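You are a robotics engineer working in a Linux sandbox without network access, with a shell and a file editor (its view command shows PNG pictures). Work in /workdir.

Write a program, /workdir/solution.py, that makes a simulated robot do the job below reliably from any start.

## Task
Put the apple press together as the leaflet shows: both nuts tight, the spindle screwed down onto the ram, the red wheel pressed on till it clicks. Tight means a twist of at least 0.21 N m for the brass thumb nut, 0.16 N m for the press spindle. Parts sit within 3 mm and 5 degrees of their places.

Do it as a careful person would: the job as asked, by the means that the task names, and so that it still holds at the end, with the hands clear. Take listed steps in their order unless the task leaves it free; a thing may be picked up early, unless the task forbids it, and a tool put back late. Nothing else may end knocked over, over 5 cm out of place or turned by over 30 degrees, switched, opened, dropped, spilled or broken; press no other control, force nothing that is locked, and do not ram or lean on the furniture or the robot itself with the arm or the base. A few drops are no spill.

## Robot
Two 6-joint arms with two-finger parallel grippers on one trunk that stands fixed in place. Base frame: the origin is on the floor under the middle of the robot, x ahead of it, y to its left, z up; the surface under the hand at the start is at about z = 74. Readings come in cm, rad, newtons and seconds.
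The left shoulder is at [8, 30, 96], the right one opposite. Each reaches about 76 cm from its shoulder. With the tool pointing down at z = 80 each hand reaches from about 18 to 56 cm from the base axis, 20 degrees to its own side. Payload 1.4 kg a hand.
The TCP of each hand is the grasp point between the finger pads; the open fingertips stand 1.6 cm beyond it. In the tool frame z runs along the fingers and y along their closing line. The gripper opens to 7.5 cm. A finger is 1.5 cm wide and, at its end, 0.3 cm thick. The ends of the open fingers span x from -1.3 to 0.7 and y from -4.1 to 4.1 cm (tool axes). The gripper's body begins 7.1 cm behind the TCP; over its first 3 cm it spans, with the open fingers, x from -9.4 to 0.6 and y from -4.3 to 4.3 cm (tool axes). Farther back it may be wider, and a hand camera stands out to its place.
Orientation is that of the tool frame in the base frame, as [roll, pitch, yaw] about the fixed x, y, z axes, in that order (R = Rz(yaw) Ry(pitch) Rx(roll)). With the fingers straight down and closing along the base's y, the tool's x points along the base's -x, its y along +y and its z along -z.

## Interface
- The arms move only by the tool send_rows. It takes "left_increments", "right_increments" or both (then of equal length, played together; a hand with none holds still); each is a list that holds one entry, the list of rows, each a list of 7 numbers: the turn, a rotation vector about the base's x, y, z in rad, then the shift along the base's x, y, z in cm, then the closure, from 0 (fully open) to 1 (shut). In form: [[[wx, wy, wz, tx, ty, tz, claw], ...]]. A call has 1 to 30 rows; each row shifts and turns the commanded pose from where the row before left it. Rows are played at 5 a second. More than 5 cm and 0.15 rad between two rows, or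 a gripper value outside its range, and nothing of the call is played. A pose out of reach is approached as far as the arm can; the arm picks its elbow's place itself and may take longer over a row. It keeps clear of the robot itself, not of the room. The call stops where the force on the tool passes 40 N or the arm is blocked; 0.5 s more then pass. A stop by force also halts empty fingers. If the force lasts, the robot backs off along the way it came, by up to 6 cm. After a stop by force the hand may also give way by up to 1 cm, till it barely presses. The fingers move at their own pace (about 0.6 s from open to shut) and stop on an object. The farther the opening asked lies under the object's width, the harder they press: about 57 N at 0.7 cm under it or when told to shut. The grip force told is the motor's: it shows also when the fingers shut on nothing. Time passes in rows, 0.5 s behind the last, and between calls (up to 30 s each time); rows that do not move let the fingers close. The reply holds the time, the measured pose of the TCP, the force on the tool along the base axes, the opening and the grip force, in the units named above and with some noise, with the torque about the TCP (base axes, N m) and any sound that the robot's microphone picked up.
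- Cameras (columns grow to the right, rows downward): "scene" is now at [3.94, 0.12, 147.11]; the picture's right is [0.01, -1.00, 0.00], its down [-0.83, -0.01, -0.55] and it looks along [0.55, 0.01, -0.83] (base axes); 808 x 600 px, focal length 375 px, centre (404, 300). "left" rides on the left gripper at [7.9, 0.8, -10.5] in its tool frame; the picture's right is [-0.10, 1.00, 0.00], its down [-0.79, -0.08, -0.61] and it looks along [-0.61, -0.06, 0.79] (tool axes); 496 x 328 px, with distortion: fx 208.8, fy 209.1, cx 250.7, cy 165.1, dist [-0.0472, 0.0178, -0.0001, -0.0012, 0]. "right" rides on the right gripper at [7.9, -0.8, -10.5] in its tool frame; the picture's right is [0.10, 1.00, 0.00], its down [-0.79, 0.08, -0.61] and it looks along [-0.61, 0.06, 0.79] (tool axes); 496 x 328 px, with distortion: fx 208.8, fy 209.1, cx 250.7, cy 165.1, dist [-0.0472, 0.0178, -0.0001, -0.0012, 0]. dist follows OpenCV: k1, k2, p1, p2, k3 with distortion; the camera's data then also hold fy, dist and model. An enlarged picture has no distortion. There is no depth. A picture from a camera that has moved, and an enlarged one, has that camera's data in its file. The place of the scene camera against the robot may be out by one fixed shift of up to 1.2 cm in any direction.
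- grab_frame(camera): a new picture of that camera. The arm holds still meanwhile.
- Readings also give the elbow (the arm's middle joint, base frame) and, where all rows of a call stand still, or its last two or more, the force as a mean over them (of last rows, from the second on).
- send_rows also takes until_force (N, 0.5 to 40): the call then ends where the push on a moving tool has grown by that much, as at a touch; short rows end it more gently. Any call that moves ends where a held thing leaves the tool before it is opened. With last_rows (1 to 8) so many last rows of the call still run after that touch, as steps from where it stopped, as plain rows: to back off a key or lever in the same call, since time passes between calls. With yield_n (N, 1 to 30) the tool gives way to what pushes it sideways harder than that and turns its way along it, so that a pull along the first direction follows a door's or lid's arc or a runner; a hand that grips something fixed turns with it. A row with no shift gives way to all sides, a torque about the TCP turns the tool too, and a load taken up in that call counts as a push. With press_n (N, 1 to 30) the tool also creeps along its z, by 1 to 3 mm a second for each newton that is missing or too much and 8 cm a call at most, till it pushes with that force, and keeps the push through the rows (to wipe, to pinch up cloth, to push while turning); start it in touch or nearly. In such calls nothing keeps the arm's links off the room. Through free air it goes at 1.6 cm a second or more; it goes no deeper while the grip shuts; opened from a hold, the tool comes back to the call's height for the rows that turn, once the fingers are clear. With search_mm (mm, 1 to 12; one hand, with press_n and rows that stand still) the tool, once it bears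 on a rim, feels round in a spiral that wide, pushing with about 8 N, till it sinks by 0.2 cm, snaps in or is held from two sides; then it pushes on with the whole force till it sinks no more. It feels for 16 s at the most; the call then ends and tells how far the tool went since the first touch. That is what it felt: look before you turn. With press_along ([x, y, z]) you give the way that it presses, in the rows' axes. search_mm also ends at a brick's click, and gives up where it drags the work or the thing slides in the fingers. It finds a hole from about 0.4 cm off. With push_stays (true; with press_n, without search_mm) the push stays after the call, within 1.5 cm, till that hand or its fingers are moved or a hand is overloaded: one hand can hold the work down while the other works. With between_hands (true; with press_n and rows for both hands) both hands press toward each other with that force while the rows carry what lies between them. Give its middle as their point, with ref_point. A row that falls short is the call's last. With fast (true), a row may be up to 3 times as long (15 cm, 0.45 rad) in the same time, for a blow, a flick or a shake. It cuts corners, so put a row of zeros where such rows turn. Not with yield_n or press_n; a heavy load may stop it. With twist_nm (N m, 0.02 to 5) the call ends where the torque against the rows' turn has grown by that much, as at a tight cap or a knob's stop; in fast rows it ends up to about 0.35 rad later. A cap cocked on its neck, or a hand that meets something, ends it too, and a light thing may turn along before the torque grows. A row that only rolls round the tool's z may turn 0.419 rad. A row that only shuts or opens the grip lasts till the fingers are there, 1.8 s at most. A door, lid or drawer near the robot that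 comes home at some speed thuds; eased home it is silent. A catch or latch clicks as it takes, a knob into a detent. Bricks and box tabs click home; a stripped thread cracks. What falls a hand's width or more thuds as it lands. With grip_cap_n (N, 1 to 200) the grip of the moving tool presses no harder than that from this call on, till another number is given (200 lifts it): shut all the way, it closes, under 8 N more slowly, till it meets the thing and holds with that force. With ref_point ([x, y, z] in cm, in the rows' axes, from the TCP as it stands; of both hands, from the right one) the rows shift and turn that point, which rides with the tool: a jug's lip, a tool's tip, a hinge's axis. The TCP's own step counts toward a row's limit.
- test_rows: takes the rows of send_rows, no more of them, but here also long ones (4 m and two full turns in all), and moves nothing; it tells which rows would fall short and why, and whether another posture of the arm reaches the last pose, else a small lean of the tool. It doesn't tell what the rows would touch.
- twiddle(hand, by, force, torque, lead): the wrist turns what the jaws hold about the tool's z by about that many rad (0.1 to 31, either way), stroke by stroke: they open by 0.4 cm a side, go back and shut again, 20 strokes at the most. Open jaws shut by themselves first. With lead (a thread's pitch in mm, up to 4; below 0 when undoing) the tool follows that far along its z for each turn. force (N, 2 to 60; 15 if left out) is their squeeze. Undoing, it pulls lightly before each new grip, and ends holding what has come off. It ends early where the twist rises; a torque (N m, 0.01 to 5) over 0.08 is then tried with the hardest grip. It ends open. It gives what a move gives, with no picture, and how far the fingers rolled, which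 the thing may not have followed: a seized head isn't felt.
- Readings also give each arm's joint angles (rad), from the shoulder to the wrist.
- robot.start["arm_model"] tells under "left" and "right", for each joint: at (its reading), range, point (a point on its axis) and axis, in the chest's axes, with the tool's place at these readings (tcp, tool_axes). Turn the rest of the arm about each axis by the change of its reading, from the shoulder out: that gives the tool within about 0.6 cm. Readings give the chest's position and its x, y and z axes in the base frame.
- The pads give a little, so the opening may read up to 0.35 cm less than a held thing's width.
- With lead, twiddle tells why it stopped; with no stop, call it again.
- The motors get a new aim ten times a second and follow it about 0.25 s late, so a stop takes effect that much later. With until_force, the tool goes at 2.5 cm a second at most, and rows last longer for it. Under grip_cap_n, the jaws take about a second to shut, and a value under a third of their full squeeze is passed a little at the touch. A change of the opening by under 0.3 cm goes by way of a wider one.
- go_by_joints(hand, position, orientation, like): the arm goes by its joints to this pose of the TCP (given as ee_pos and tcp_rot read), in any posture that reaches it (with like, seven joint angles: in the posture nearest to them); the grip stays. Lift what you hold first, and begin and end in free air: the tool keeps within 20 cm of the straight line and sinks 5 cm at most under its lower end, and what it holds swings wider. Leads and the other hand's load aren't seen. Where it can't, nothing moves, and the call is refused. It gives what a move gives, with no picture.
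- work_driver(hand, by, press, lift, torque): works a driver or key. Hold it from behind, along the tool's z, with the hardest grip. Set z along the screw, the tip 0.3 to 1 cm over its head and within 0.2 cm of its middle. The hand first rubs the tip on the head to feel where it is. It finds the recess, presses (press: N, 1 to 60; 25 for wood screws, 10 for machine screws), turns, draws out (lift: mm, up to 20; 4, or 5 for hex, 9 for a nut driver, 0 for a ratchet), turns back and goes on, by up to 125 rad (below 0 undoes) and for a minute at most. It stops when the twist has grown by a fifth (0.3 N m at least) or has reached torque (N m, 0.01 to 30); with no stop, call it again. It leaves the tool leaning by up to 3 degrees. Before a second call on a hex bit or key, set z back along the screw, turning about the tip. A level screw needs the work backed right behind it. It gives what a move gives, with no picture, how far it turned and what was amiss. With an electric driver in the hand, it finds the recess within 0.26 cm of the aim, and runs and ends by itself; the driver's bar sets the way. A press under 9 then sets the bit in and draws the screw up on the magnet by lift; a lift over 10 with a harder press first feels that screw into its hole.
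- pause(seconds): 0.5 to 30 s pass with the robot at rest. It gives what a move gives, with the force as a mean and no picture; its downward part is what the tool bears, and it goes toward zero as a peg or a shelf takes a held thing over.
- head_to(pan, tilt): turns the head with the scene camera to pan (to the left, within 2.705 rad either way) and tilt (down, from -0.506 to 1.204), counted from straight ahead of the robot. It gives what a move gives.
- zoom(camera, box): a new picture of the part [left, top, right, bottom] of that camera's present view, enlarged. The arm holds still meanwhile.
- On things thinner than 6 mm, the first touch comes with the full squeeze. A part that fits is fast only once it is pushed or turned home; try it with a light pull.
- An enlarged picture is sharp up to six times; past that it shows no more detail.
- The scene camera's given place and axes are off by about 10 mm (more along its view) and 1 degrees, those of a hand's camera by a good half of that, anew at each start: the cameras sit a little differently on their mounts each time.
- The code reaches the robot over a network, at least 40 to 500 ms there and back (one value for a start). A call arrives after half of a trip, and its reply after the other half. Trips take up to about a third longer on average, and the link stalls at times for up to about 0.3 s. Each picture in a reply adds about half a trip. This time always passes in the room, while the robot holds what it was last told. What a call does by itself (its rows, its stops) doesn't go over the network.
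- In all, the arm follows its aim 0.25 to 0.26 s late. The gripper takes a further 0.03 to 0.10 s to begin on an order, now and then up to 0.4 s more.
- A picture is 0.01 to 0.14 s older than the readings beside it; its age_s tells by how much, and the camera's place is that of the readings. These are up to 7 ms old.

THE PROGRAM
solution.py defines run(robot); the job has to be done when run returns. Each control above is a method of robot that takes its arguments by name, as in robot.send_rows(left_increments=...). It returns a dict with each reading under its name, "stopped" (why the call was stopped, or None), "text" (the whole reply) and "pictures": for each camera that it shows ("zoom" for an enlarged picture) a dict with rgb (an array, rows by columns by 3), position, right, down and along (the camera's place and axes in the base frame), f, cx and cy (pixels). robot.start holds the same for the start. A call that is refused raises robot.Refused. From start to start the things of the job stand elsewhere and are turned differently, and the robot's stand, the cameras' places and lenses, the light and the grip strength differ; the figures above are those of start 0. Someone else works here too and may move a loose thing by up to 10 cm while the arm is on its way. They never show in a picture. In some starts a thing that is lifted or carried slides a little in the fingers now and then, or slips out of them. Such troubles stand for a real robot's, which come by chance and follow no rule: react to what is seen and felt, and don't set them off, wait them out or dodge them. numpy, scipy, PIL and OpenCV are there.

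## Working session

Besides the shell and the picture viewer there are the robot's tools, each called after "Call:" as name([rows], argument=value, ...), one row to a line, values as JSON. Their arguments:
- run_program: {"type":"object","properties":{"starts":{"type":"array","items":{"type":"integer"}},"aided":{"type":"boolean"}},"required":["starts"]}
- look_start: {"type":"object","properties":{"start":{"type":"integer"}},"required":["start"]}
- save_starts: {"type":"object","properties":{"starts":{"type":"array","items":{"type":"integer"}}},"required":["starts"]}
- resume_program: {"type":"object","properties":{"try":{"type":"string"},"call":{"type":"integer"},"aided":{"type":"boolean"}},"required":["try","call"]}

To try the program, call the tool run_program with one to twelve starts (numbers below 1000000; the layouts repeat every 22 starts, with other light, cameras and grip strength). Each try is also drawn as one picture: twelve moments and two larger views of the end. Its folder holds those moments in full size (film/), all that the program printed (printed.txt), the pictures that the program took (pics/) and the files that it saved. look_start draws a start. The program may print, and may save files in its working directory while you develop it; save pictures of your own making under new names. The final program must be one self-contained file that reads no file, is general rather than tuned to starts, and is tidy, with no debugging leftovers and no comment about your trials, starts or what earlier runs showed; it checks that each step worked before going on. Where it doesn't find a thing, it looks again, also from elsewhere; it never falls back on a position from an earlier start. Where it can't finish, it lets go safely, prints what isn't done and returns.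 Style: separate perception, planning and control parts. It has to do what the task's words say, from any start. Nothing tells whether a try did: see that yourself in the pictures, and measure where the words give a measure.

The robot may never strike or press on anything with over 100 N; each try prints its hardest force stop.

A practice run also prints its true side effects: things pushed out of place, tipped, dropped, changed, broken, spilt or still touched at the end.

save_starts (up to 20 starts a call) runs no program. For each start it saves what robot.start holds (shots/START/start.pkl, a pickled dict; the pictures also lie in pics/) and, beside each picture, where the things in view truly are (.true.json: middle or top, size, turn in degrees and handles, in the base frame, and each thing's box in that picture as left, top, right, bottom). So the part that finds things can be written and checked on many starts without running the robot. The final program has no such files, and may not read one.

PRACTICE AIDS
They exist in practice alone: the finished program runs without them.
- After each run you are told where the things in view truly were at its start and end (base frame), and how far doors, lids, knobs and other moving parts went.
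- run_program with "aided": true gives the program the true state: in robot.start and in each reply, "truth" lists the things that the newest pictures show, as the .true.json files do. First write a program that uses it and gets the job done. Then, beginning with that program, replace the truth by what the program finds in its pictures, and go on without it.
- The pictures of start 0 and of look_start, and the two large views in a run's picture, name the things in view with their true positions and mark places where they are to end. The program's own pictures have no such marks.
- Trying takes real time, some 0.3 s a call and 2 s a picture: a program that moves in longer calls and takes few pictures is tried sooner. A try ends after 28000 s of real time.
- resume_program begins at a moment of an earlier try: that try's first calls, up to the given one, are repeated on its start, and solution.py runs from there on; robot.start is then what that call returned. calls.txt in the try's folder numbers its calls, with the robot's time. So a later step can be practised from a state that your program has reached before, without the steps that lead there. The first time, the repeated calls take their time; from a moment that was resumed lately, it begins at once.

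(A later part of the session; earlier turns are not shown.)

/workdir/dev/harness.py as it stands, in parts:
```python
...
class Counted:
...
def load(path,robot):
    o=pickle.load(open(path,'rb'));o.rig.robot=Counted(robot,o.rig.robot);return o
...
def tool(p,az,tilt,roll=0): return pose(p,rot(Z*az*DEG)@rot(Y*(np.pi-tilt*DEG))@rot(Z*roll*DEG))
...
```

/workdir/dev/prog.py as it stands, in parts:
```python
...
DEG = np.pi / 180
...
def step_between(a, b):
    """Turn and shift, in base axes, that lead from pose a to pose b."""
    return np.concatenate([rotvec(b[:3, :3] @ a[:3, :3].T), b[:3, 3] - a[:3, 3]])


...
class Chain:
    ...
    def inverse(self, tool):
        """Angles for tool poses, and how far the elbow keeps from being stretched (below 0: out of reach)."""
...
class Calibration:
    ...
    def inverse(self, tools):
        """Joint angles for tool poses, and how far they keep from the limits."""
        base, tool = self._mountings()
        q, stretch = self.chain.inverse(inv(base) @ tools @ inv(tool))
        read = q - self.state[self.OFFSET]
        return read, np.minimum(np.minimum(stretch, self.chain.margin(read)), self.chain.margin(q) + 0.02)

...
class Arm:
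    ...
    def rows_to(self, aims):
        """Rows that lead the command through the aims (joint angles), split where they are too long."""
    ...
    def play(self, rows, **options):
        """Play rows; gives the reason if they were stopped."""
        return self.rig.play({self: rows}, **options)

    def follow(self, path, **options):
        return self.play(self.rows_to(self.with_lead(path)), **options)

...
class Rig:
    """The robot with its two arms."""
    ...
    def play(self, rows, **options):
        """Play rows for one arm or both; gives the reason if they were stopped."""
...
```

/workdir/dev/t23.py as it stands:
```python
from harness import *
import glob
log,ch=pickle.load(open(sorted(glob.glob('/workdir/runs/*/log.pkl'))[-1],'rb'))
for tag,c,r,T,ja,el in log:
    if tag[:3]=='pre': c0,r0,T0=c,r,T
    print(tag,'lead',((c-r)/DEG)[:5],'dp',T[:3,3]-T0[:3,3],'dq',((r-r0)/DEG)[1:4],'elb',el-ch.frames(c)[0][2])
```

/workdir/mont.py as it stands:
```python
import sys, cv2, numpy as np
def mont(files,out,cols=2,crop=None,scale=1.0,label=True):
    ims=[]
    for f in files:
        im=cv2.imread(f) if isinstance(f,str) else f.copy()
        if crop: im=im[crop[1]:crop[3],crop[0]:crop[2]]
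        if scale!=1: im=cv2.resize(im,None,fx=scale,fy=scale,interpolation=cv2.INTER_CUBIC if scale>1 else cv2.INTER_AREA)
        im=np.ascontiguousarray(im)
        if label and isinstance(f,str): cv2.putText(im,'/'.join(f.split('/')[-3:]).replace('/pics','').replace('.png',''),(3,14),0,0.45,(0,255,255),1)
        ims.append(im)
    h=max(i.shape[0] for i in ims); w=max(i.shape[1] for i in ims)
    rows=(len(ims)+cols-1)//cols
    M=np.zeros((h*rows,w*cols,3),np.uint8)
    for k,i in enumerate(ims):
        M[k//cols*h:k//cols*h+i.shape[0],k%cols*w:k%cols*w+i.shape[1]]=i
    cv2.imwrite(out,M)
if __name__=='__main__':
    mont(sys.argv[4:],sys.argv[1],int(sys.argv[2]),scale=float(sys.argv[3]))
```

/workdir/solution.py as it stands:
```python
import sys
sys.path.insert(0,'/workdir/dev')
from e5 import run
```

```bash
cd /workdir/dev; python3 t23.py | cut -c1-150
```

```text
pre3 lead [-0.19 -0.08  0.33  0.04  0.34] dp [0. 0. 0.] dq [0. 0. 0.] elb [0.03 0.03 0.02]
3 +0.00 lead [-0.18 -0.1   0.38  0.01  0.33] dp [ 0.   -0.01  0.01] dq [ 0.02 -0.05  0.03] elb [0.03 0.03 0.02]
3 +0.00 lead [-0.18 -0.1   0.38  0.01  0.33] dp [ 0.   -0.01  0.01] dq [ 0.02 -0.05  0.03] elb [0.03 0.03 0.02]
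3 +0.07 lead [-0.17 -0.14  0.47  0.03  0.33] dp [ 0.01 -0.02  0.02] dq [ 0.06 -0.14  0.08] elb [0.03 0.03 0.02]
3 +0.07 lead [-0.16 -0.16  0.52  0.07  0.32] dp [ 0.01 -0.03  0.03] dq [ 0.08 -0.19  0.11] elb [ 0.03  0.02 -0.08]
3 +0.07 lead [-0.16 -0.16  0.52  0.14  0.32] dp [ 0.01 -0.03  0.03] dq [ 0.08 -0.19  0.11] elb [ 0.03  0.02 -0.08]
3 +0.07 lead [-0.15 -0.17  0.5   0.23  0.31] dp [ 0.01 -0.04  0.02] dq [ 0.08 -0.18  0.09] elb [ 0.03  0.02 -0.08]
3 +0.07 lead [-0.14 -0.14  0.31  0.24  0.28] dp [-0.06 -0.01 -0.1 ] dq [0.06 0.01 0.15] elb [ 0.03  0.02 -0.08]
3 +0.07 lead [-0.15 -0.12  0.23  0.37  0.28] dp [-0.06  0.   -0.12] dq [0.04 0.1  0.09] elb [ 0.14  0.02 -0.07]
3 +0.07 lead [-0.13 -0.2   0.33  0.02  0.24] dp [-0.17  0.04 -0.22] dq [ 0.12 -0.    0.52] elb [ 0.03  0.01 -0.05]
3 +0.07 lead [-0.13 -0.2   0.36  0.06  0.24] dp [-0.17  0.04 -0.21] dq [ 0.12 -0.03  0.54] elb [ 0.03  0.01 -0.05]
3 +0.07 lead [-0.12 -0.22  0.38  0.12  0.23] dp [-0.17  0.03 -0.21] dq [ 0.14 -0.05  0.55] elb [ 0.03  0.01 -0.05]
3 +0.07 lead [-0.1  -0.21  0.39  0.18  0.22] dp [-0.18  0.02 -0.2 ] dq [ 0.13 -0.06  0.57] elb [ 0.03  0.01 -0.05]
3 +0.07 lead [-0.11 -0.25  0.42 -0.03  0.27] dp [-0.26  0.05 -0.28] dq [ 0.17 -0.09  0.84] elb [ 0.03  0.01 -0.05]
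3 +0.07 lead [-0.11 -0.26  0.45  0.02  0.27] dp [-0.26  0.05 -0.27] dq [ 0.18 -0.12  0.87] elb [ 0.03  0.01 -0.05]
3 +0.07 lead [-0.1  -0.27  0.47  0.08  0.27] dp [-0.26  0.04 -0.27] dq [ 0.19 -0.14  0.87] elb [ 0.03  0.01 -0.05]
3 +0.07 lead [-0.09 -0.13  0.2   0.4   0.22] dp [-0.26  0.04 -0.27] dq [0.05 0.13 0.63] elb [ 0.03  0.01 -0.05]
3 +0.00 lead [-0.08 -0.14  0.21  0.39  0.21] dp [-0.26  0.03 -0.27] dq [0.06 0.11 0.63] elb [ 0.03  0.01 -0.05]
3 +0.00 lead [-0.09 -0.16  0.24  0.38  0.22] dp [-0.25  0.04 -0.27] dq [0.08 0.09 0.64] elb [ 0.14  0.04 -0.09]
3 -0.15 lead [-0.09 -0.16  0.24  0.23  0.22] dp [-0.25  0.04 -0.27] dq [0.08 0.09 0.64] elb [ 0.14  0.04 -0.09]
3 -0.15 lead [-0.07 -0.28  0.44 -0.11  0.21] dp [-0.26  0.02 -0.29] dq [ 0.2  -0.11  0.84] elb [ 0.01  0.03 -0.06]
3 -0.15 lead [-0.08 -0.22  0.52 -0.22  0.21] dp [-0.23  0.02 -0.18] dq [ 0.14 -0.19  0.8 ] elb [ 0.01  0.03 -0.06]
3 -0.15 lead [-0.09 -0.23  0.62 -0.13  0.21] dp [-0.12 -0.02 -0.06] dq [ 0.15 -0.3   0.56] elb [ 0.15  0.02 -0.07]
3 -0.15 lead [-0.09 -0.22  0.59 -0.26  0.21] dp [-0.12 -0.02 -0.07] dq [ 0.14 -0.26  0.53] elb [ 0.15  0.02 -0.07]
3 -0.15 lead [-0.08 -0.15  0.41 -0.3   0.2 ] dp [-0.14 -0.02 -0.1 ] dq [ 0.07 -0.08  0.42] elb [ 0.15  0.02 -0.07]
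3 -0.15 lead [-0.14 -0.23  0.57 -0.34  0.35] dp [-0.05 -0.04 -0.05] dq [ 0.15 -0.24  0.32] elb [ 0.15  0.02 -0.07]
3 -0.15 lead [-0.14 -0.23  0.57 -0.49  0.35] dp [-0.05 -0.04 -0.05] dq [ 0.15 -0.24  0.32] elb [ 0.15  0.02 -0.07]
3 -0.15 lead [-0.12 -0.23  0.59 -0.67  0.33] dp [-0.06 -0.06 -0.04] dq [ 0.15 -0.27  0.34] elb [ 0.15  0.02 -0.07]
3 -0.15 lead [-0.11 -0.27  0.62 -0.81  0.33] dp [-0.05 -0.07 -0.05] dq [ 0.18 -0.29  0.34] elb [ 0.15  0.02 -0.07]
3 -0.15 lead [-0.08 -0.27  0.69 -0.34  0.29] dp [ 0.17 -0.18  0.13] dq [ 0.19 -0.36 -0.29] elb [ 0.15  0.02 -0.07]
3 -0.15 lead [-0.07 -0.35  0.81 -0.59  0.28] dp [ 0.17 -0.19  0.12] dq [ 0.27 -0.48 -0.18] elb [ 0.15  0.02 -0.07]
3 -0.15 lead [-0.09 -0.31  0.67 -0.65  0.3 ] dp [ 0.17 -0.17  0.09] dq [ 0.23 -0.35 -0.28] elb [ 0.15  0.02 -0.07]
3 -0.15 lead [-0.11 -0.4   0.05  0.32  0.22] dp [ 0.41 -0.23 -0.15] dq [ 0.32  0.28 -1.4 ] elb [ 0.15  0.02 -0.07]
3 -0.15 lead [-0.09 -0.28 -0.15  0.37  0.28] dp [ 0.4  -0.26 -0.13] dq [ 0.2   0.48 -1.59] elb [ 0.15  0.02 -0.07]
3 -0.15 lead [-0.06 -0.24 -0.27  0.29  0.26] dp [ 0.38 -0.28 -0.15] dq [ 0.16  0.59 -1.66] elb [ 0.15  0.02 -0.07]
3 +0.00 lead [-0.07 -0.18 -0.29  0.25  0.27] dp [ 0.36 -0.26 -0.12] dq [ 0.1   0.62 -1.63] elb [ 0.15  0.02 -0.07]
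3 +0.00 lead [-0.07 -0.18 -0.26  0.23  0.27] dp [ 0.36 -0.26 -0.11] dq [ 0.1   0.58 -1.6 ] elb [ 0.13 -0.08 -0.05]
pre1 lead [-0.06  0.2   0.18  0.17  0.22] dp [0. 0. 0.] dq [0. 0. 0.] elb [-0.04  0.05  0.08]
1 +0.00 lead [-0.09  0.2   0.13  0.22  0.23] dp [ 0.01  0.02 -0.02] dq [-0.01  0.05 -0.05] elb [-0.04  0.05  0.08]
1 +0.00 lead [-0.09  0.21  0.09  0.24  0.23] dp [ 0.01  0.02 -0.03] dq [-0.01  0.08 -0.08] elb [-0.04  0.05  0.08]
1 +0.07 lead [-0.09  0.28  0.09  0.24  0.23] dp [ 0.01  0.02 -0.03] dq [-0.01  0.08 -0.08] elb [-0.06  0.06  0.09]
1 +0.07 lead [-0.04  0.33 -0.04  0.35  0.28] dp [-0.01 -0.03 -0.12] dq [ 0.01  0.22 -0.18] elb [-0.09  0.07  0.11]
1 +0.07 lead [-0.04  0.4  -0.08  0.38  0.28] dp [-0.01 -0.03 -0.13] dq [ 0.01  0.26 -0.21] elb [-0.11  0.08  0.13]
1 +0.07 lead [-0.06  0.46 -0.08  0.39  0.29] dp [ 0.   -0.02 -0.14] dq [ 0.02  0.26 -0.23] elb [-0.14  0.09  0.15]
1 +0.07 lead [-0.1  -0.03  0.28  0.07  0.14] dp [ 0.06  0.04 -0.48] dq [ 0.58 -0.1   0.1 ] elb [ 0.01  0.03 -0.03]
1 +0.07 lead [-0.03  0.07  0.26 -0.    0.17] dp [ 0.   -0.02 -0.48] dq [ 0.55 -0.08  0.17] elb [-0.01  0.04 -0.01]
1 +0.07 lead [-0.07  0.17  0.19  0.17  0.25] dp [ 0.04 -0.02 -0.47] dq [ 0.52 -0.01  0.  ] elb [-0.04  0.05  0.  ]
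1 +0.07 lead [-0.07  0.24  0.16  0.19  0.25] dp [ 0.04 -0.02 -0.48] dq [ 0.52  0.02 -0.02] elb [-0.06  0.06  0.02]
1 +0.07 lead [-0.    0.27 -0.36  0.4   0.14] dp [-0.04 -0.02 -0.81] dq [ 0.56  0.54 -0.24] elb [-0.09  0.07  0.04]
1 +0.07 lead [-0.03  0.23 -0.    0.1   0.14] dp [-0.03  0.   -0.74] dq [0.67 0.18 0.07] elb [-0.11  0.08  0.06]
1 +0.07 lead [ 0.01  0.31 -0.11  0.19  0.12] dp [-0.04 -0.03 -0.78] dq [ 0.66  0.29 -0.03] elb [-0.14  0.09  0.08]
1 +0.07 lead [ 0.02  0.38 -0.3   0.33  0.04] dp [-0.04 -0.01 -0.88] dq [ 0.66  0.48 -0.16] elb [-0.16  0.1   0.1 ]
1 +0.07 lead [ 0.01  0.42 -0.26  0.32  0.04] dp [-0.03 -0.01 -0.88] dq [ 0.69  0.44 -0.15] elb [-0.19  0.11  0.11]
1 +0.07 lead [ 0.03  0.46 -0.21  0.3   0.11] dp [-0.03 -0.04 -0.88] dq [ 0.72  0.39 -0.13] elb [-0.21  0.12  0.13]
1 +0.00 lead [ 0.03  0.46 -0.21  0.3   0.11] dp [-0.03 -0.04 -0.88] dq [ 0.72  0.39 -0.13] elb [-0.21  0.01  0.12]
1 +0.00 lead [ 0.03  0.46 -0.21  0.3   0.11] dp [-0.03 -0.04 -0.88] dq [ 0.72  0.39 -0.13] elb [-0.21  0.01  0.12]
1 -0.15 lead [ 0.02  0.33 -0.32  0.38  0.11] dp [-0.03 -0.03 -0.91] dq [ 0.7   0.5  -0.22] elb [-0.05 -0.02  0.09]
1 -0.15 lead [ 0.    0.17 -0.13  0.21  0.12] dp [-0.03 -0.02 -0.84] dq [ 0.71  0.31 -0.04] elb [-0.08  0.08  0.04]
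1 -0.15 lead [ 0.04 -0.06  0.51 -0.3   0.1 ] dp [-0.03 -0.05 -0.6 ] dq [ 0.79 -0.33  0.47] elb [-0.02  0.06  0.  ]
1 -0.15 lead [-0.   -0.24  0.43  0.04  0.1 ] dp [ 0.08 -0.06 -0.61] dq [ 0.82 -0.25  0.12] elb [ 0.13 -0.08 -0.02]
1 -0.15 lead [-0.   -0.38  0.54 -0.19  0.1 ] dp [ 0.03 -0.04 -0.58] dq [ 0.81 -0.36  0.36] elb [ 0.16 -0.01 -0.05]
1 -0.15 lead [-0.03 -0.58  0.67 -0.27  0.14] dp [ 0.05 -0.03 -0.56] dq [ 0.86 -0.49  0.43] elb [ 0.21 -0.04 -0.09]
1 -0.15 lead [-0.04 -0.69  0.61 -0.24  0.15] dp [ 0.04 -0.02 -0.56] dq [ 0.82 -0.43  0.41] elb [ 0.27 -0.06 -0.13]
1 -0.15 lead [ 0.03 -0.87  0.59  0.03  0.02] dp [ 0.12 -0.08 -0.54] dq [ 0.85 -0.41  0.13] elb [ 0.31 -0.14 -0.18]
1 -0.15 lead [ 0.06 -1.    0.55  0.05  0.04] dp [ 0.1  -0.11 -0.54] dq [ 0.83 -0.37  0.12] elb [ 0.36 -0.16 -0.22]
1 -0.15 lead [ 0.05 -1.14  0.56  0.03  0.04] dp [ 0.1  -0.1  -0.53] dq [ 0.82 -0.38  0.14] elb [ 0.42 -0.18 -0.26]
1 -0.15 lead [ 0.08 -1.27  0.54  0.02  0.02] dp [ 0.08 -0.12 -0.52] dq [ 0.8  -0.36  0.15] elb [ 0.36 -0.23 -0.29]
1 -0.15 lead [ 0.01 -1.44  0.63 -0.16  0.13] dp [ 0.06 -0.07 -0.52] dq [ 0.82 -0.45  0.33] elb [ 0.41 -0.25 -0.32]
1 -0.15 lead [-0.06 -1.39  0.45  0.11  0.19] dp [ 0.11 -0.03 -0.4 ] dq [ 0.62 -0.27  0.05] elb [ 0.52 -0.17 -0.36]
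1 -0.15 lead [-0.04 -1.5   0.39  0.14  0.18] dp [ 0.09 -0.04 -0.4 ] dq [ 0.58 -0.21  0.03] elb [ 0.57 -0.19 -0.4 ]
1 -0.15 lead [-0.03 -1.66  0.47 -0.17  0.14] dp [ 0.01 -0.01 -0.42] dq [ 0.59 -0.29  0.33] elb [ 0.6  -0.24 -0.36]
1 -0.15 lead [-0.04 -1.67  0.87 -0.08  0.16] dp [ 0.14 -0.06 -0.01] dq [ 0.45 -0.69  0.25] elb [ 0.57 -0.25 -0.41]
1 +0.00 lead [-0.01 -1.65  0.77  0.    0.14] dp [ 0.13 -0.08 -0.04] dq [ 0.43 -0.59  0.17] elb [ 0.57 -0.25 -0.41]
1 +0.00 lead [-0.01 -1.65  0.77  0.    0.14] dp [ 0.13 -0.08 -0.04] dq [ 0.43 -0.59  0.17] elb [ 0.57 -0.25 -0.41]
```

```bash
cd /workdir; cat > dev/e5.py <<'E'
from harness import *
def run(robot):
    robot.start=dict(pickle.load(open('/workdir/shots/0/start.pkl','rb')),**{k:v for k,v in robot.start.items() if k!='pictures'});rig=Rig(Counted(robot));arm=rig.left;log=[]
    q0=arm.calibration.inverse(tool((56,10,104),-20,45))[0];arm.follow(np.linspace(arm.q,q0,12)[1:])
    rnd=np.random.default_rng(0);d=np.array([1,-1.6,-1,1,-1,1])*DEG;s=np.array([.5,1.1,.7,.7,.6,.5])*DEG*np.sign(d)
    P={'step':[2*d,2*d,0*d,0*d],'ramp2':[2*d,2*d,d,0*d,0*d],'ramp5':[2.5*d,2.5*d,2*d,1.5*d,d,.5*d,0*d,0*d],'ease':[3*d,3*d,1.8*d,.9*d,.35*d,.1*d,0*d,0*d],
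       'dither':[s*a for a in (2,-1.8,1.6,-1.4,1.2,-1,.8,-.6,.4,-.2,0,0)]}
    for name,prof in P.items():
        E=[];L=[]
        for i in range(8):
            q=q0+rnd.normal(0,.25,6)*DEG;arm.play(arm.rows_to([q+o for o in prof]))
            E.append(step_between(arm.command,arm.reading)[3:]);L.append((q-arm.read)/DEG)
        print(name,'tip mean',np.mean(E,0),'std',np.std(E,0),'lead',np.mean(L,0),'std',np.std(L,0))
E
```

```text
(no output)
```

Call:
resume_program(try="016_start0", call=1)

```text
start 0: the program ran to its end; ended at 100 s after 41 calls; force stops 0; side effects: none; picture: runs/019_start0/film.png
truly, at the start (base frame, cm): oak stave middle [34.3, 33.3, 79.6], turned -90.0 degrees; oak stave middle [34.3, 29.1, 79.6], turned -90.0 degrees; oak stave middle [34.3, 24.9, 79.6], turned -90.0 degrees; oak stave middle [34.3, 20.7, 79.6], turned -90.0 degrees; oak stave middle [39.5, 33.3, 79.6], turned -90.0 degrees; oak stave middle [39.5, 29.1, 79.6], turned -90.0 degrees; oak stave middle [39.5, 24.9, 79.6], turned -90.0 degrees; oak stave middle [39.5, 20.7, 79.6], turned -90.0 degrees; oak stave middle [44.7, 33.3, 79.6], turned -90.0 degrees; oak stave middle [44.7, 29.1, 79.6], turned -90.0 degrees; oak stave middle [44.7, 24.9, 79.6], turned -90.0 degrees; oak stave middle [44.7, 20.7, 79.6], turned -90.0 degrees; black hoop middle [58.7, 24.9, 74.8], turned 89.0 degrees; flanged hoop middle [63.2, -29.2, 74.8], turned 173.0 degrees; pressing ram middle [40.4, -19.7, 78.9], turned 99.0 degrees; cross beam middle [30.8, -25.8, 75.6], turned -90.0 degrees
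truly, at the end (base frame, cm): oak stave middle [34.3, 33.3, 79.6], turned -90.0 degrees; oak stave middle [34.3, 29.1, 79.6], turned -90.0 degrees; oak stave middle [34.3, 24.9, 79.6], turned -90.0 degrees; oak stave middle [34.3, 20.7, 79.6], turned -90.0 degrees; oak stave middle [39.5, 33.3, 79.6], turned -90.0 degrees; oak stave middle [39.5, 29.1, 79.6], turned -90.0 degrees; oak stave middle [39.5, 24.9, 79.6], turned -90.0 degrees; oak stave middle [39.5, 20.7, 79.6], turned -90.0 degrees; oak stave middle [44.7, 33.3, 79.6], turned -90.0 degrees; oak stave middle [44.7, 29.1, 79.6], turned -90.0 degrees; oak stave middle [44.7, 24.9, 79.6], turned -90.0 degrees; oak stave middle [44.7, 20.7, 79.6], turned -90.0 degrees; black hoop middle [58.7, 24.9, 74.8], turned 89.0 degrees; flanged hoop middle [63.2, -29.2, 74.8], turned 173.0 degrees; pressing ram middle [40.4, -19.7, 78.9], turned 99.0 degrees; cross beam middle [30.8, -25.8, 75.6], turned -90.0 degrees
step tip mean [0.09 0.32 1.08] std [0.08 0.05 0.14] lead [-0.38  0.71  0.78 -0.35  0.21 -0.5 ] std [0.07 0.13 0.26 0.36 0.14 0.12]
ramp2 tip mean [0.07 0.19 1.06] std [0.03 0.05 0.14] lead [-0.25  0.48  1.17 -0.67  0.25 -0.52] std [0.05 0.24 0.29 0.3  0.09 0.09]
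ramp5 tip mean [0.05 0.18 0.53] std [0.04 0.03 0.21] lead [-0.26  0.17  0.76 -0.54  0.33 -0.43] std [0.04 0.21 0.29 0.23 0.1  0.13]
ease tip mean [0.04 0.18 0.55] std [0.03 0.03 0.16] lead [-0.28  0.19  0.76 -0.54  0.36 -0.38] std [0.06 0.13 0.32 0.19 0.14 0.06]
dither tip mean [ 0.04 -0.08 -0.45] std [0.06 0.06 0.1 ] lead [ 0.06 -0.68  0.37 -0.33  0.03 -0.03] std [0.06 0.13 0.21 0.24 0.07 0.1 ]
```

```bash
cd /workdir && ls -la . src dev && wc -l src/*.py && cat build.py && cat src/10_geometry.py src/20_solids.py src/30_kinematics.py
```

```text
.:
total 56
drwxr-xr-x 10 agent agent 4096 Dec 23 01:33 .
drwxr-xr-x 22 root  root  4096 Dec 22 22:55 ..
drwxr-xr-x  2 agent agent 4096 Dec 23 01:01 __pycache__
-rw-r--r--  1 agent agent  194 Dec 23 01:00 build.py
drwxr-xr-x  3 agent agent 4096 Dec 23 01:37 dev
-rw-r--r--  1 agent agent  940 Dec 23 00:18 mont.py
-rw-r--r--  1 agent agent  630 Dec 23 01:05 ov.py
drwxr-xr-x  2 agent agent 4096 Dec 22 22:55 pics
drwxr-xr-x 38 agent agent 4096 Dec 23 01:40 runs
drwxr-xr-x 22 agent agent 4096 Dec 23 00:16 shots
-rw-r--r--  1 agent agent   64 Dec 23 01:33 solution.py
drwxr-xr-x  2 agent agent 4096 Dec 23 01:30 src
drwxr-xr-x  3 agent agent 4096 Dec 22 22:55 start0
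drwxr-xr-x  2 agent agent 4096 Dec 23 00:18 v

dev:
total 109424
drwxr-xr-x  3 agent agent     4096 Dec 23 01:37 .
drwxr-xr-x 10 agent agent     4096 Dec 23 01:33 ..
drwxr-xr-x  2 agent agent     4096 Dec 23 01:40 __pycache__
-rw-r--r--  1 agent agent     1543 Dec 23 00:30 cam0.pkl
-rw-r--r--  1 agent agent     7765 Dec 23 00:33 cam1.pkl
-rw-r--r--  1 agent agent      459 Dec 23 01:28 data.py
-rw-r--r--  1 agent agent     6471 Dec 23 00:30 dims.py
-rw-r--r--  1 agent agent     1806 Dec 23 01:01 e1.py
-rw-r--r--  1 agent agent     4123 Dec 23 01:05 e2.py
-rw-r--r--  1 agent agent      822 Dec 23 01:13 e3.py
-rw-r--r--  1 agent agent      520 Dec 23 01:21 e4.py
-rw-r--r--  1 agent agent     1012 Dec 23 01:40 e5.py
-rw-r--r--  1 agent agent     1471 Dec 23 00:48 grip.pkl
-rw-r--r--  1 agent agent     2116 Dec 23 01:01 harness.py
-rw-r--r--  1 agent agent     1511 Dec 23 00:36 lib0.py
-rw-r--r--  1 agent agent 42670574 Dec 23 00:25 photos0.pkl
-rw-r--r--  1 agent agent 67748482 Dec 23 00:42 photos1.pkl
-rw-r--r--  1 agent agent    67838 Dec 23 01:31 prog.py
-rw-r--r--  1 agent agent      608 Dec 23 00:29 t1.py
-rw-r--r--  1 agent agent     4210 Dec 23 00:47 t10.py
-rw-r--r--  1 agent agent     1064 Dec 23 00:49 t11.py
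-rw-r--r--  1 agent agent     1237 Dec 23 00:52 t12.py
-rw-r--r--  1 agent agent      552 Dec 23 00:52 t13.py
-rw-r--r--  1 agent agent      613 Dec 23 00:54 t14.py
-rw-r--r--  1 agent agent      834 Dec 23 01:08 t15.py
-rw-r--r--  1 agent agent      620 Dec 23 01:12 t16.py
-rw-r--r--  1 agent agent      891 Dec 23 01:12 t17.py
-rw-r--r--  1 agent agent     1354 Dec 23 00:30 t2.py
-rw-r--r--  1 agent agent      519 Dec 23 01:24 t20.py
-rw-r--r--  1 agent agent      945 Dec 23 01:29 t21.py
-rw-r--r--  1 agent agent     3387 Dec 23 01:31 t22.py
-rw-r--r--  1 agent agent      291 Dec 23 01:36 t23.py
-rw-r--r--  1 agent agent     1998 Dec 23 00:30 t3.py
-rw-r--r--  1 agent agent     2251 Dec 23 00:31 t4.py
-rw-r--r--  1 agent agent      871 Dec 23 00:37 t5.py
-rw-r--r--  1 agent agent     2601 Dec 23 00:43 t6.py
-rw-r--r--  1 agent agent     1543 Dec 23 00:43 t7.py
-rw-r--r--  1 agent agent      311 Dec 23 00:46 t8.py
-rw-r--r--  1 agent agent     1477 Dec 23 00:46 t9.py
-rw-r--r--  1 agent agent    66909 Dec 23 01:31 world0.pkl
-rw-r--r--  1 agent agent    66909 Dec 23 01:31 world1.pkl
-rw-r--r--  1 agent agent    66910 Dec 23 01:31 world10.pkl
-rw-r--r--  1 agent agent    66909 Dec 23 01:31 world11.pkl
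-rw-r--r--  1 agent agent    66910 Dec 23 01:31 world12.pkl
-rw-r--r--  1 agent agent    66909 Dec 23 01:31 world13.pkl
-rw-r--r--  1 agent agent    66909 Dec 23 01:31 world14.pkl
-rw-r--r--  1 agent agent    66909 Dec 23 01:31 world15.pkl
-rw-r--r--  1 agent agent    66908 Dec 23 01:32 world16.pkl
-rw-r--r--  1 agent agent    66908 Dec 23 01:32 world17.pkl
-rw-r--r--  1 agent agent    66908 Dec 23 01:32 world18.pkl
-rw-r--r--  1 agent agent    66910 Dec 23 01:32 world19.pkl
-rw-r--r--  1 agent agent    66908 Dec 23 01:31 world2.pkl
-rw-r--r--  1 agent agent    66910 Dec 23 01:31 world3.pkl
-rw-r--r--  1 agent agent    66908 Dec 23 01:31 world4.pkl
-rw-r--r--  1 agent agent    66910 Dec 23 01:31 world5.pkl
-rw-r--r--  1 agent agent    62810 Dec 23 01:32 world6.pkl
-rw-r--r--  1 agent agent    66909 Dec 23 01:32 world7.pkl
-rw-r--r--  1 agent agent    66908 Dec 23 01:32 world8.pkl
-rw-r--r--  1 agent agent    66909 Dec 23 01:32 world9.pkl

src:
total 96
drwxr-xr-x  2 agent agent  4096 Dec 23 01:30 .
drwxr-xr-x 10 agent agent  4096 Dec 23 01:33 ..
-rw-r--r--  1 agent agent  1906 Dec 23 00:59 10_geometry.py
-rw-r--r--  1 agent agent  7476 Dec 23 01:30 20_solids.py
-rw-r--r--  1 agent agent  3840 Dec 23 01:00 30_kinematics.py
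-rw-r--r--  1 agent agent 13760 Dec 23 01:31 40_edges.py
-rw-r--r--  1 agent agent  7799 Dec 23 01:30 50_models.py
-rw-r--r--  1 agent agent  2315 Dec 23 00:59 55_world.py
-rw-r--r--  1 agent agent  8380 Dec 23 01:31 57_search.py
-rw-r--r--  1 agent agent  4464 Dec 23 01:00 60_calibration.py
-rw-r--r--  1 agent agent  9143 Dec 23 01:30 70_arm.py
-rw-r--r--  1 agent agent  3232 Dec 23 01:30 75_sight.py
-rw-r--r--  1 agent agent  5523 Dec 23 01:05 80_routes.py
   80 src/10_geometry.py
  163 src/20_solids.py
   81 src/30_kinematics.py
  256 src/40_edges.py
  152 src/50_models.py
   59 src/55_world.py
  155 src/57_search.py
   90 src/60_calibration.py
  198 src/70_arm.py
   67 src/75_sight.py
  114 src/80_routes.py
 1415 total
import glob,sys
s=''.join(open(f).read() for f in sorted(glob.glob('/workdir/src/*.py')))
open('/workdir/dev/prog.py','w').write(s)
if len(sys.argv)>1: open('/workdir/solution.py','w').write(s)
import functools
import itertools

import cv2
import numpy as np
from scipy.linalg import block_diag
from scipy.spatial import ConvexHull
from scipy.spatial.transform import Rotation

# =============================================================================
# Geometry. Lengths are in cm, angles in rad, poses are 4 x 4 matrices.
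# =============================================================================

X, Y, Z = np.eye(3)
DEG = np.pi / 180


def unit(v):
    v = np.asarray(v, float)
    return v / np.maximum(np.linalg.norm(v, axis=-1, keepdims=True), 1e-12)


def rot(vector):
    """Rotation matrix of a rotation vector."""
    return Rotation.from_rotvec(np.array(vector, float)).as_matrix()


def rotvec(matrix):
    return Rotation.from_matrix(np.array(matrix)).as_rotvec()


def pose(position=(0, 0, 0), rotation=None):
    result = np.eye(4)
    result[:3, 3] = position
    if rotation is not None:
        result[:3, :3] = rotation
    return result


def upright(x, y, z, yaw=0.0):
    return pose((x, y, z), rot(Z * yaw))


def inv(p):
    return pose(-p[:3, :3].T @ p[:3, 3], p[:3, :3].T)


def apply(p, points):
    return np.asarray(points, float) @ p[:3, :3].T + p[:3, 3]


def shifted(p, offset):
    return pose(offset) @ p


def turned(p, vector, about):
    """The pose turned by a rotation vector about a point."""
    r = rot(vector)
    return pose(np.asarray(about) - r @ about, r) @ p


def step_between(a, b):
    """Turn and shift, in base axes, that lead from pose a to pose b."""
    return np.concatenate([rotvec(b[:3, :3] @ a[:3, :3].T), b[:3, 3] - a[:3, 3]])


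def stepped(p, step):
    return pose(p[:3, 3] + step[3:], rot(step[:3]) @ p[:3, :3])


def yaw_of(p):
    return np.arctan2(p[1, 0], p[0, 0])


def tilt_of(p):
    return np.arccos(np.clip(p[2, 2], -1, 1))


def wrap(angle, period=2 * np.pi):
    return (angle + period / 2) % period - period / 2


# =============================================================================
# Solids and bodies
# =============================================================================

RED, WOOD, BRASS, STEEL, BLACK, ROBOT, TABLE, ROOM = range(8)


class Solid:
    """A convex piece or a tube, in the frame of the body that it belongs to."""

    def __init__(self, material, low, high, at):
        self.material = material
        self.at = np.eye(4) if at is None else at
        self.from_body = inv(self.at)
        self.centre = apply(self.at, (np.asarray(low) + high) / 2)
        self.reach = np.linalg.norm(np.asarray(high) - low) / 2
        corners = apply(self.at, list(itertools.product(*zip(low, high))))
        self.low, self.high = corners.min(0), corners.max(0)


class Hull(Solid):
    """The convex hull of some corners."""

    def __init__(self, material, corners, at=None):
        self.corners = np.array(corners, float)
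        super().__init__(material, self.corners.min(0), self.corners.max(0), at)
        planes = ConvexHull(self.corners).equations
        self.planes = planes[np.sort(np.unique(planes.round(5) + 0.0, axis=0, return_index=True)[1])]
        touches = np.abs(self.corners @ self.planes[:, :3].T + self.planes[:, 3]) < 1e-4
        self.sides = [(i, j) for i, j in itertools.combinations(range(len(self.corners)), 2)
                      if np.sum(touches[i] & touches[j]) >= 2]

    def distance(self, points):
        return (apply(self.from_body, points) @ self.planes[:, :3].T + self.planes[:, 3]).max(-1)

    def hit(self, eye, rays):
        """Distance along each ray to the surface (inf for a miss) and the normal there."""
        normals = self.planes[:, :3] @ self.at[:3, :3].T
        height = self.planes[:, :3] @ apply(self.from_body, eye) + self.planes[:, 3]
        slope = rays @ normals.T
        t = -height / np.where(np.abs(slope) < 1e-9, 1e-9, slope)
        entering = np.where(slope <= -1e-9, t, -np.inf)
        enter, leave = entering.max(1), np.where(slope > -1e-9, t, np.inf).min(1)
        return np.where((enter < leave) & (enter > 0), enter, np.inf), normals[entering.argmax(1)]

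    def edges(self, eye, spacing):
        """Points along the edges, and the edges' directions."""
        points, tangents = [], []
        for i, j in self.sides:
            side = self.corners[j] - self.corners[i]
            count = int(np.linalg.norm(side) / spacing + 0.3)
            points.append(self.corners[i] + np.outer((np.arange(count) + 0.5) / max(count, 1), side))
            tangents.append(np.tile(unit(side), (count, 1)))
        return apply(self.at, np.vstack(points)), np.vstack(tangents) @ self.at[:3, :3].T


class Tube(Solid):
    """A cylinder along z, with or without a bore."""

    def __init__(self, material, radius, bottom, top, bore=0.0, at=None):
        super().__init__(material, (-radius, -radius, bottom), (radius, radius, top), at)
        self.radius, self.bore, self.bottom, self.top = radius, bore, bottom, top
        self.reach = np.hypot(radius, (top - bottom) / 2)

    def distance(self, points):
        p = apply(self.from_body, points)
        r = np.hypot(p[..., 0], p[..., 1])
        side = np.maximum(r - self.radius, self.bore - r) if self.bore else r - self.radius
        ends = np.maximum(p[..., 2] - self.top, self.bottom - p[..., 2])
        return np.where((side > 0) & (ends > 0), np.hypot(side, ends), np.maximum(side, ends))

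    def hit(self, eye, rays):
        eye, rays = apply(self.from_body, eye), rays @ self.at[:3, :3]
        above = eye[2] > self.top
        t = ((self.top if above else self.bottom) - eye[2]) / np.where(rays[:, 2] == 0, 1e-9, rays[:, 2])
        r = np.linalg.norm(eye[:2] + t[:, None] * rays[:, :2], axis=1)
        best = np.where((t > 0) & (r < self.radius) & (r >= self.bore), t, np.inf)
        normals = np.tile(Z if above else -Z, (len(rays), 1))
        a, b = np.maximum(np.sum(rays[:, :2] ** 2, 1), 1e-12), rays[:, :2] @ eye[:2]
        for radius, sign in ((self.radius, 1), (self.bore, -1))[:2 if self.bore else 1]:
            square = b ** 2 - a * (eye[:2] @ eye[:2] - radius ** 2)
            t = (-b - sign * np.sqrt(np.maximum(square, 0))) / a
            p = eye + t[:, None] * rays
            nearer = (square > 0) & (t > 0) & (t < best) & (p[:, 2] > self.bottom) & (p[:, 2] < self.top)
            best[nearer] = t[nearer]
            normals[nearer] = sign * p[nearer] * (1, 1, 0) / radius
        return best, normals @ self.at[:3, :3].T

    def edges(self, eye, spacing):
        eye = apply(self.from_body, eye)
        points, tangents = [], []
        for radius in (self.radius, self.bore)[:2 if self.bore else 1]:
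            ring = circle(1, max(8, int(2 * np.pi * radius / spacing)))
            for height in (self.bottom, self.top):
                points.append(radius * ring + height * Z)
                tangents.append(np.cross(Z, ring))
        count = int((self.top - self.bottom) / spacing + 0.3)
        away = np.hypot(eye[0], eye[1])
        for sign in (-1, 1) if away > self.radius and count else ():
            angle = np.arctan2(eye[1], eye[0]) + sign * np.arccos(self.radius / away)
            heights = self.bottom + (np.arange(count) + 0.5) / count * (self.top - self.bottom)
            points.append(self.radius * heading(angle) + np.outer(heights, Z))
            tangents.append(np.tile(Z, (count, 1)))
        return apply(self.at, np.vstack(points)), np.vstack(tangents) @ self.at[:3, :3].T


def heading(angle):
    return np.stack([np.cos(angle), np.sin(angle), np.zeros_like(angle)], -1)


def circle(radius, count, start=0.0):
    return radius * heading(start + np.arange(count) * 2 * np.pi / count)


def prism(material, outline, bottom, top, at=None):
    return Hull(material, [(p[0], p[1], z) for z in (bottom, top) for p in outline], at)


def box(material, xs, ys, zs, at=None):
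    return Hull(material, list(itertools.product(xs, ys, zs)), at)


class Body:
    """A rigid thing: its solids, its pose in its parent's frame and the covariance of that pose."""

    def __init__(self, name, solids, local=None, parent=None, cov=None):
        self.name, self.solids, self.parent = name, solids, parent
        self.local = np.eye(4) if local is None else local
        self.cov = cov

    @property
    def pose(self):
        return self.local if self.parent is None else self.parent.pose @ self.local

    @property
    def position(self):
        return self.pose[:3, 3]

    def bounds(self):
        """Middle and half sizes of a box along the base's axes that holds the body."""
        low, high = np.min([s.low for s in self.solids], 0), np.max([s.high for s in self.solids], 0)
        return apply(self.pose, (low + high) / 2), np.abs(self.pose[:3, :3]) @ (high - low) / 2

    def lineage(self):
        return [self] + (self.parent.lineage() if self.parent else [])

    def attach(self, parent):
        """Hand the body over to another parent without moving it."""
        where = self.pose
        self.parent = parent
        self.local = where if parent is None else inv(parent.pose) @ where


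def corners_of(body):
    middle, reach = body.bounds()
    return middle + reach * np.array(list(itertools.product((-1, 1), repeat=3)))


def spread(turn, shift):
    """Covariance of a pose from its standard deviations in degrees and cm."""
    return np.diag(np.concatenate([np.ones(3) * np.asarray(turn) * DEG, np.ones(3) * shift]) ** 2)


# =============================================================================
# Arm kinematics
# =============================================================================

class Chain:
    """Closed-form kinematics of one arm.

    The six angles are: azimuth, shoulder, elbow, wrist pitch, wrist yaw and
    roll, each counted the same way for both arms.
    """

    SHOULDER_OUT, UPPER, FORE, FORE_BEND = 2.0, 26.4, 25.224, 0.2402
    WRIST, HAND, CRANK = 7.4, 16.63, 4.4

    def __init__(self, model, chest):
        self.origin = np.array([*model["point"][0][:2], model["point"][1][2]]) + chest
        azimuth_sign = np.sign(model["axis"][0][2])
        ranges = np.array(model["range"])[[0, 1, 3, 4, 5, 6]]
        ranges[0] = np.sort(ranges[0] * azimuth_sign)
        ranges[4] -= np.pi / 2
        self.low, self.high = ranges.T

    def frames(self, q):
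        """Origins of the six joints and rotations of the links behind them."""
        q = np.asarray(q, float)

        def about(axis, angle):
            return rot(np.multiply.outer(angle, axis))

        r1 = about(Z, q[..., 0])
        r2 = r1 @ about(Y, q[..., 1])
        r3 = r2 @ about(Y, q[..., 2])
        r4 = r3 @ about(Y, q[..., 3])
        r5 = r4 @ about(-X, q[..., 4])
        r6 = r5 @ about(Z, q[..., 5])
        shoulder = self.origin + self.SHOULDER_OUT * r1[..., 0]
        elbow = shoulder + self.UPPER * r2[..., 2]
        wrist = elbow + r3 @ (self.FORE * np.array([-np.sin(self.FORE_BEND), 0, np.cos(self.FORE_BEND)]))
        flange = wrist + self.WRIST * r4[..., 2]
        origin = np.broadcast_to(self.origin, shoulder.shape)
        return (origin, shoulder, elbow, wrist, flange, flange), (r1, r2, r3, r4, r5, r6)

    def forward(self, q):
        points, rotations = self.frames(q)
        tool = np.zeros(np.shape(q)[:-1] + (4, 4))
        tool[..., :3, :3] = rotations[5]
        tool[..., :3, 3] = points[5] + rotations[5] @ np.array([self.CRANK, 0, self.HAND])
        tool[..., 3, 3] = 1
        return tool

    def inverse(self, tool):
        """Angles for tool poses, and how far the elbow keeps from being stretched (below 0: out of reach)."""
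        x, z = tool[..., :3, 0], tool[..., :3, 2]
        flange = tool[..., :3, 3] - self.CRANK * x - self.HAND * z - self.origin
        azimuth = np.arctan2(flange[..., 1], flange[..., 0])
        c, s = np.cos(azimuth), np.sin(azimuth)
        yaw = np.arcsin(np.clip(-s * z[..., 0] + c * z[..., 1], -1, 1))
        pitch = np.arctan2(c * z[..., 0] + s * z[..., 1], z[..., 2]) % (2 * np.pi)
        out = np.hypot(flange[..., 0], flange[..., 1]) - self.SHOULDER_OUT - self.WRIST * np.sin(pitch)
        up = flange[..., 2] - self.WRIST * np.cos(pitch)
        cosine = (out ** 2 + up ** 2 - self.UPPER ** 2 - self.FORE ** 2) / (2 * self.UPPER * self.FORE)
        bend = np.arccos(np.clip(cosine, -1, 1))
        shoulder = np.arctan2(out, up) - np.arctan2(self.FORE * np.sin(bend), self.UPPER + self.FORE * np.cos(bend))
        elbow = bend + self.FORE_BEND
        x0 = np.stack([c * np.cos(pitch), s * np.cos(pitch), -np.sin(pitch)], -1)
        roll = np.arctan2(np.sum(np.cross(x0, x) * z, -1), np.sum(x0 * x, -1))
        q = np.stack([azimuth, shoulder, elbow, pitch - shoulder - elbow, yaw, roll], -1)
        return q, np.where(cosine < 1, 0.5 * (bend - 0.2), 0.9 - cosine)

    def margin(self, q):
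        """How far joint angles keep from their limits."""
        return np.minimum(q - self.low, self.high - q).min(-1)

    def jacobian(self, q):
        """Turn and shift of the tool for a unit turn of each joint."""
        points, r = self.frames(q)
        axes = np.array([Z, r[1][:, 1], r[2][:, 1], r[3][:, 1], -r[4][:, 0], r[5][:, 2]])
        lever = self.forward(q)[:3, 3] - np.array(points)
        return np.hstack([axes, np.cross(axes, lever)]).T
```

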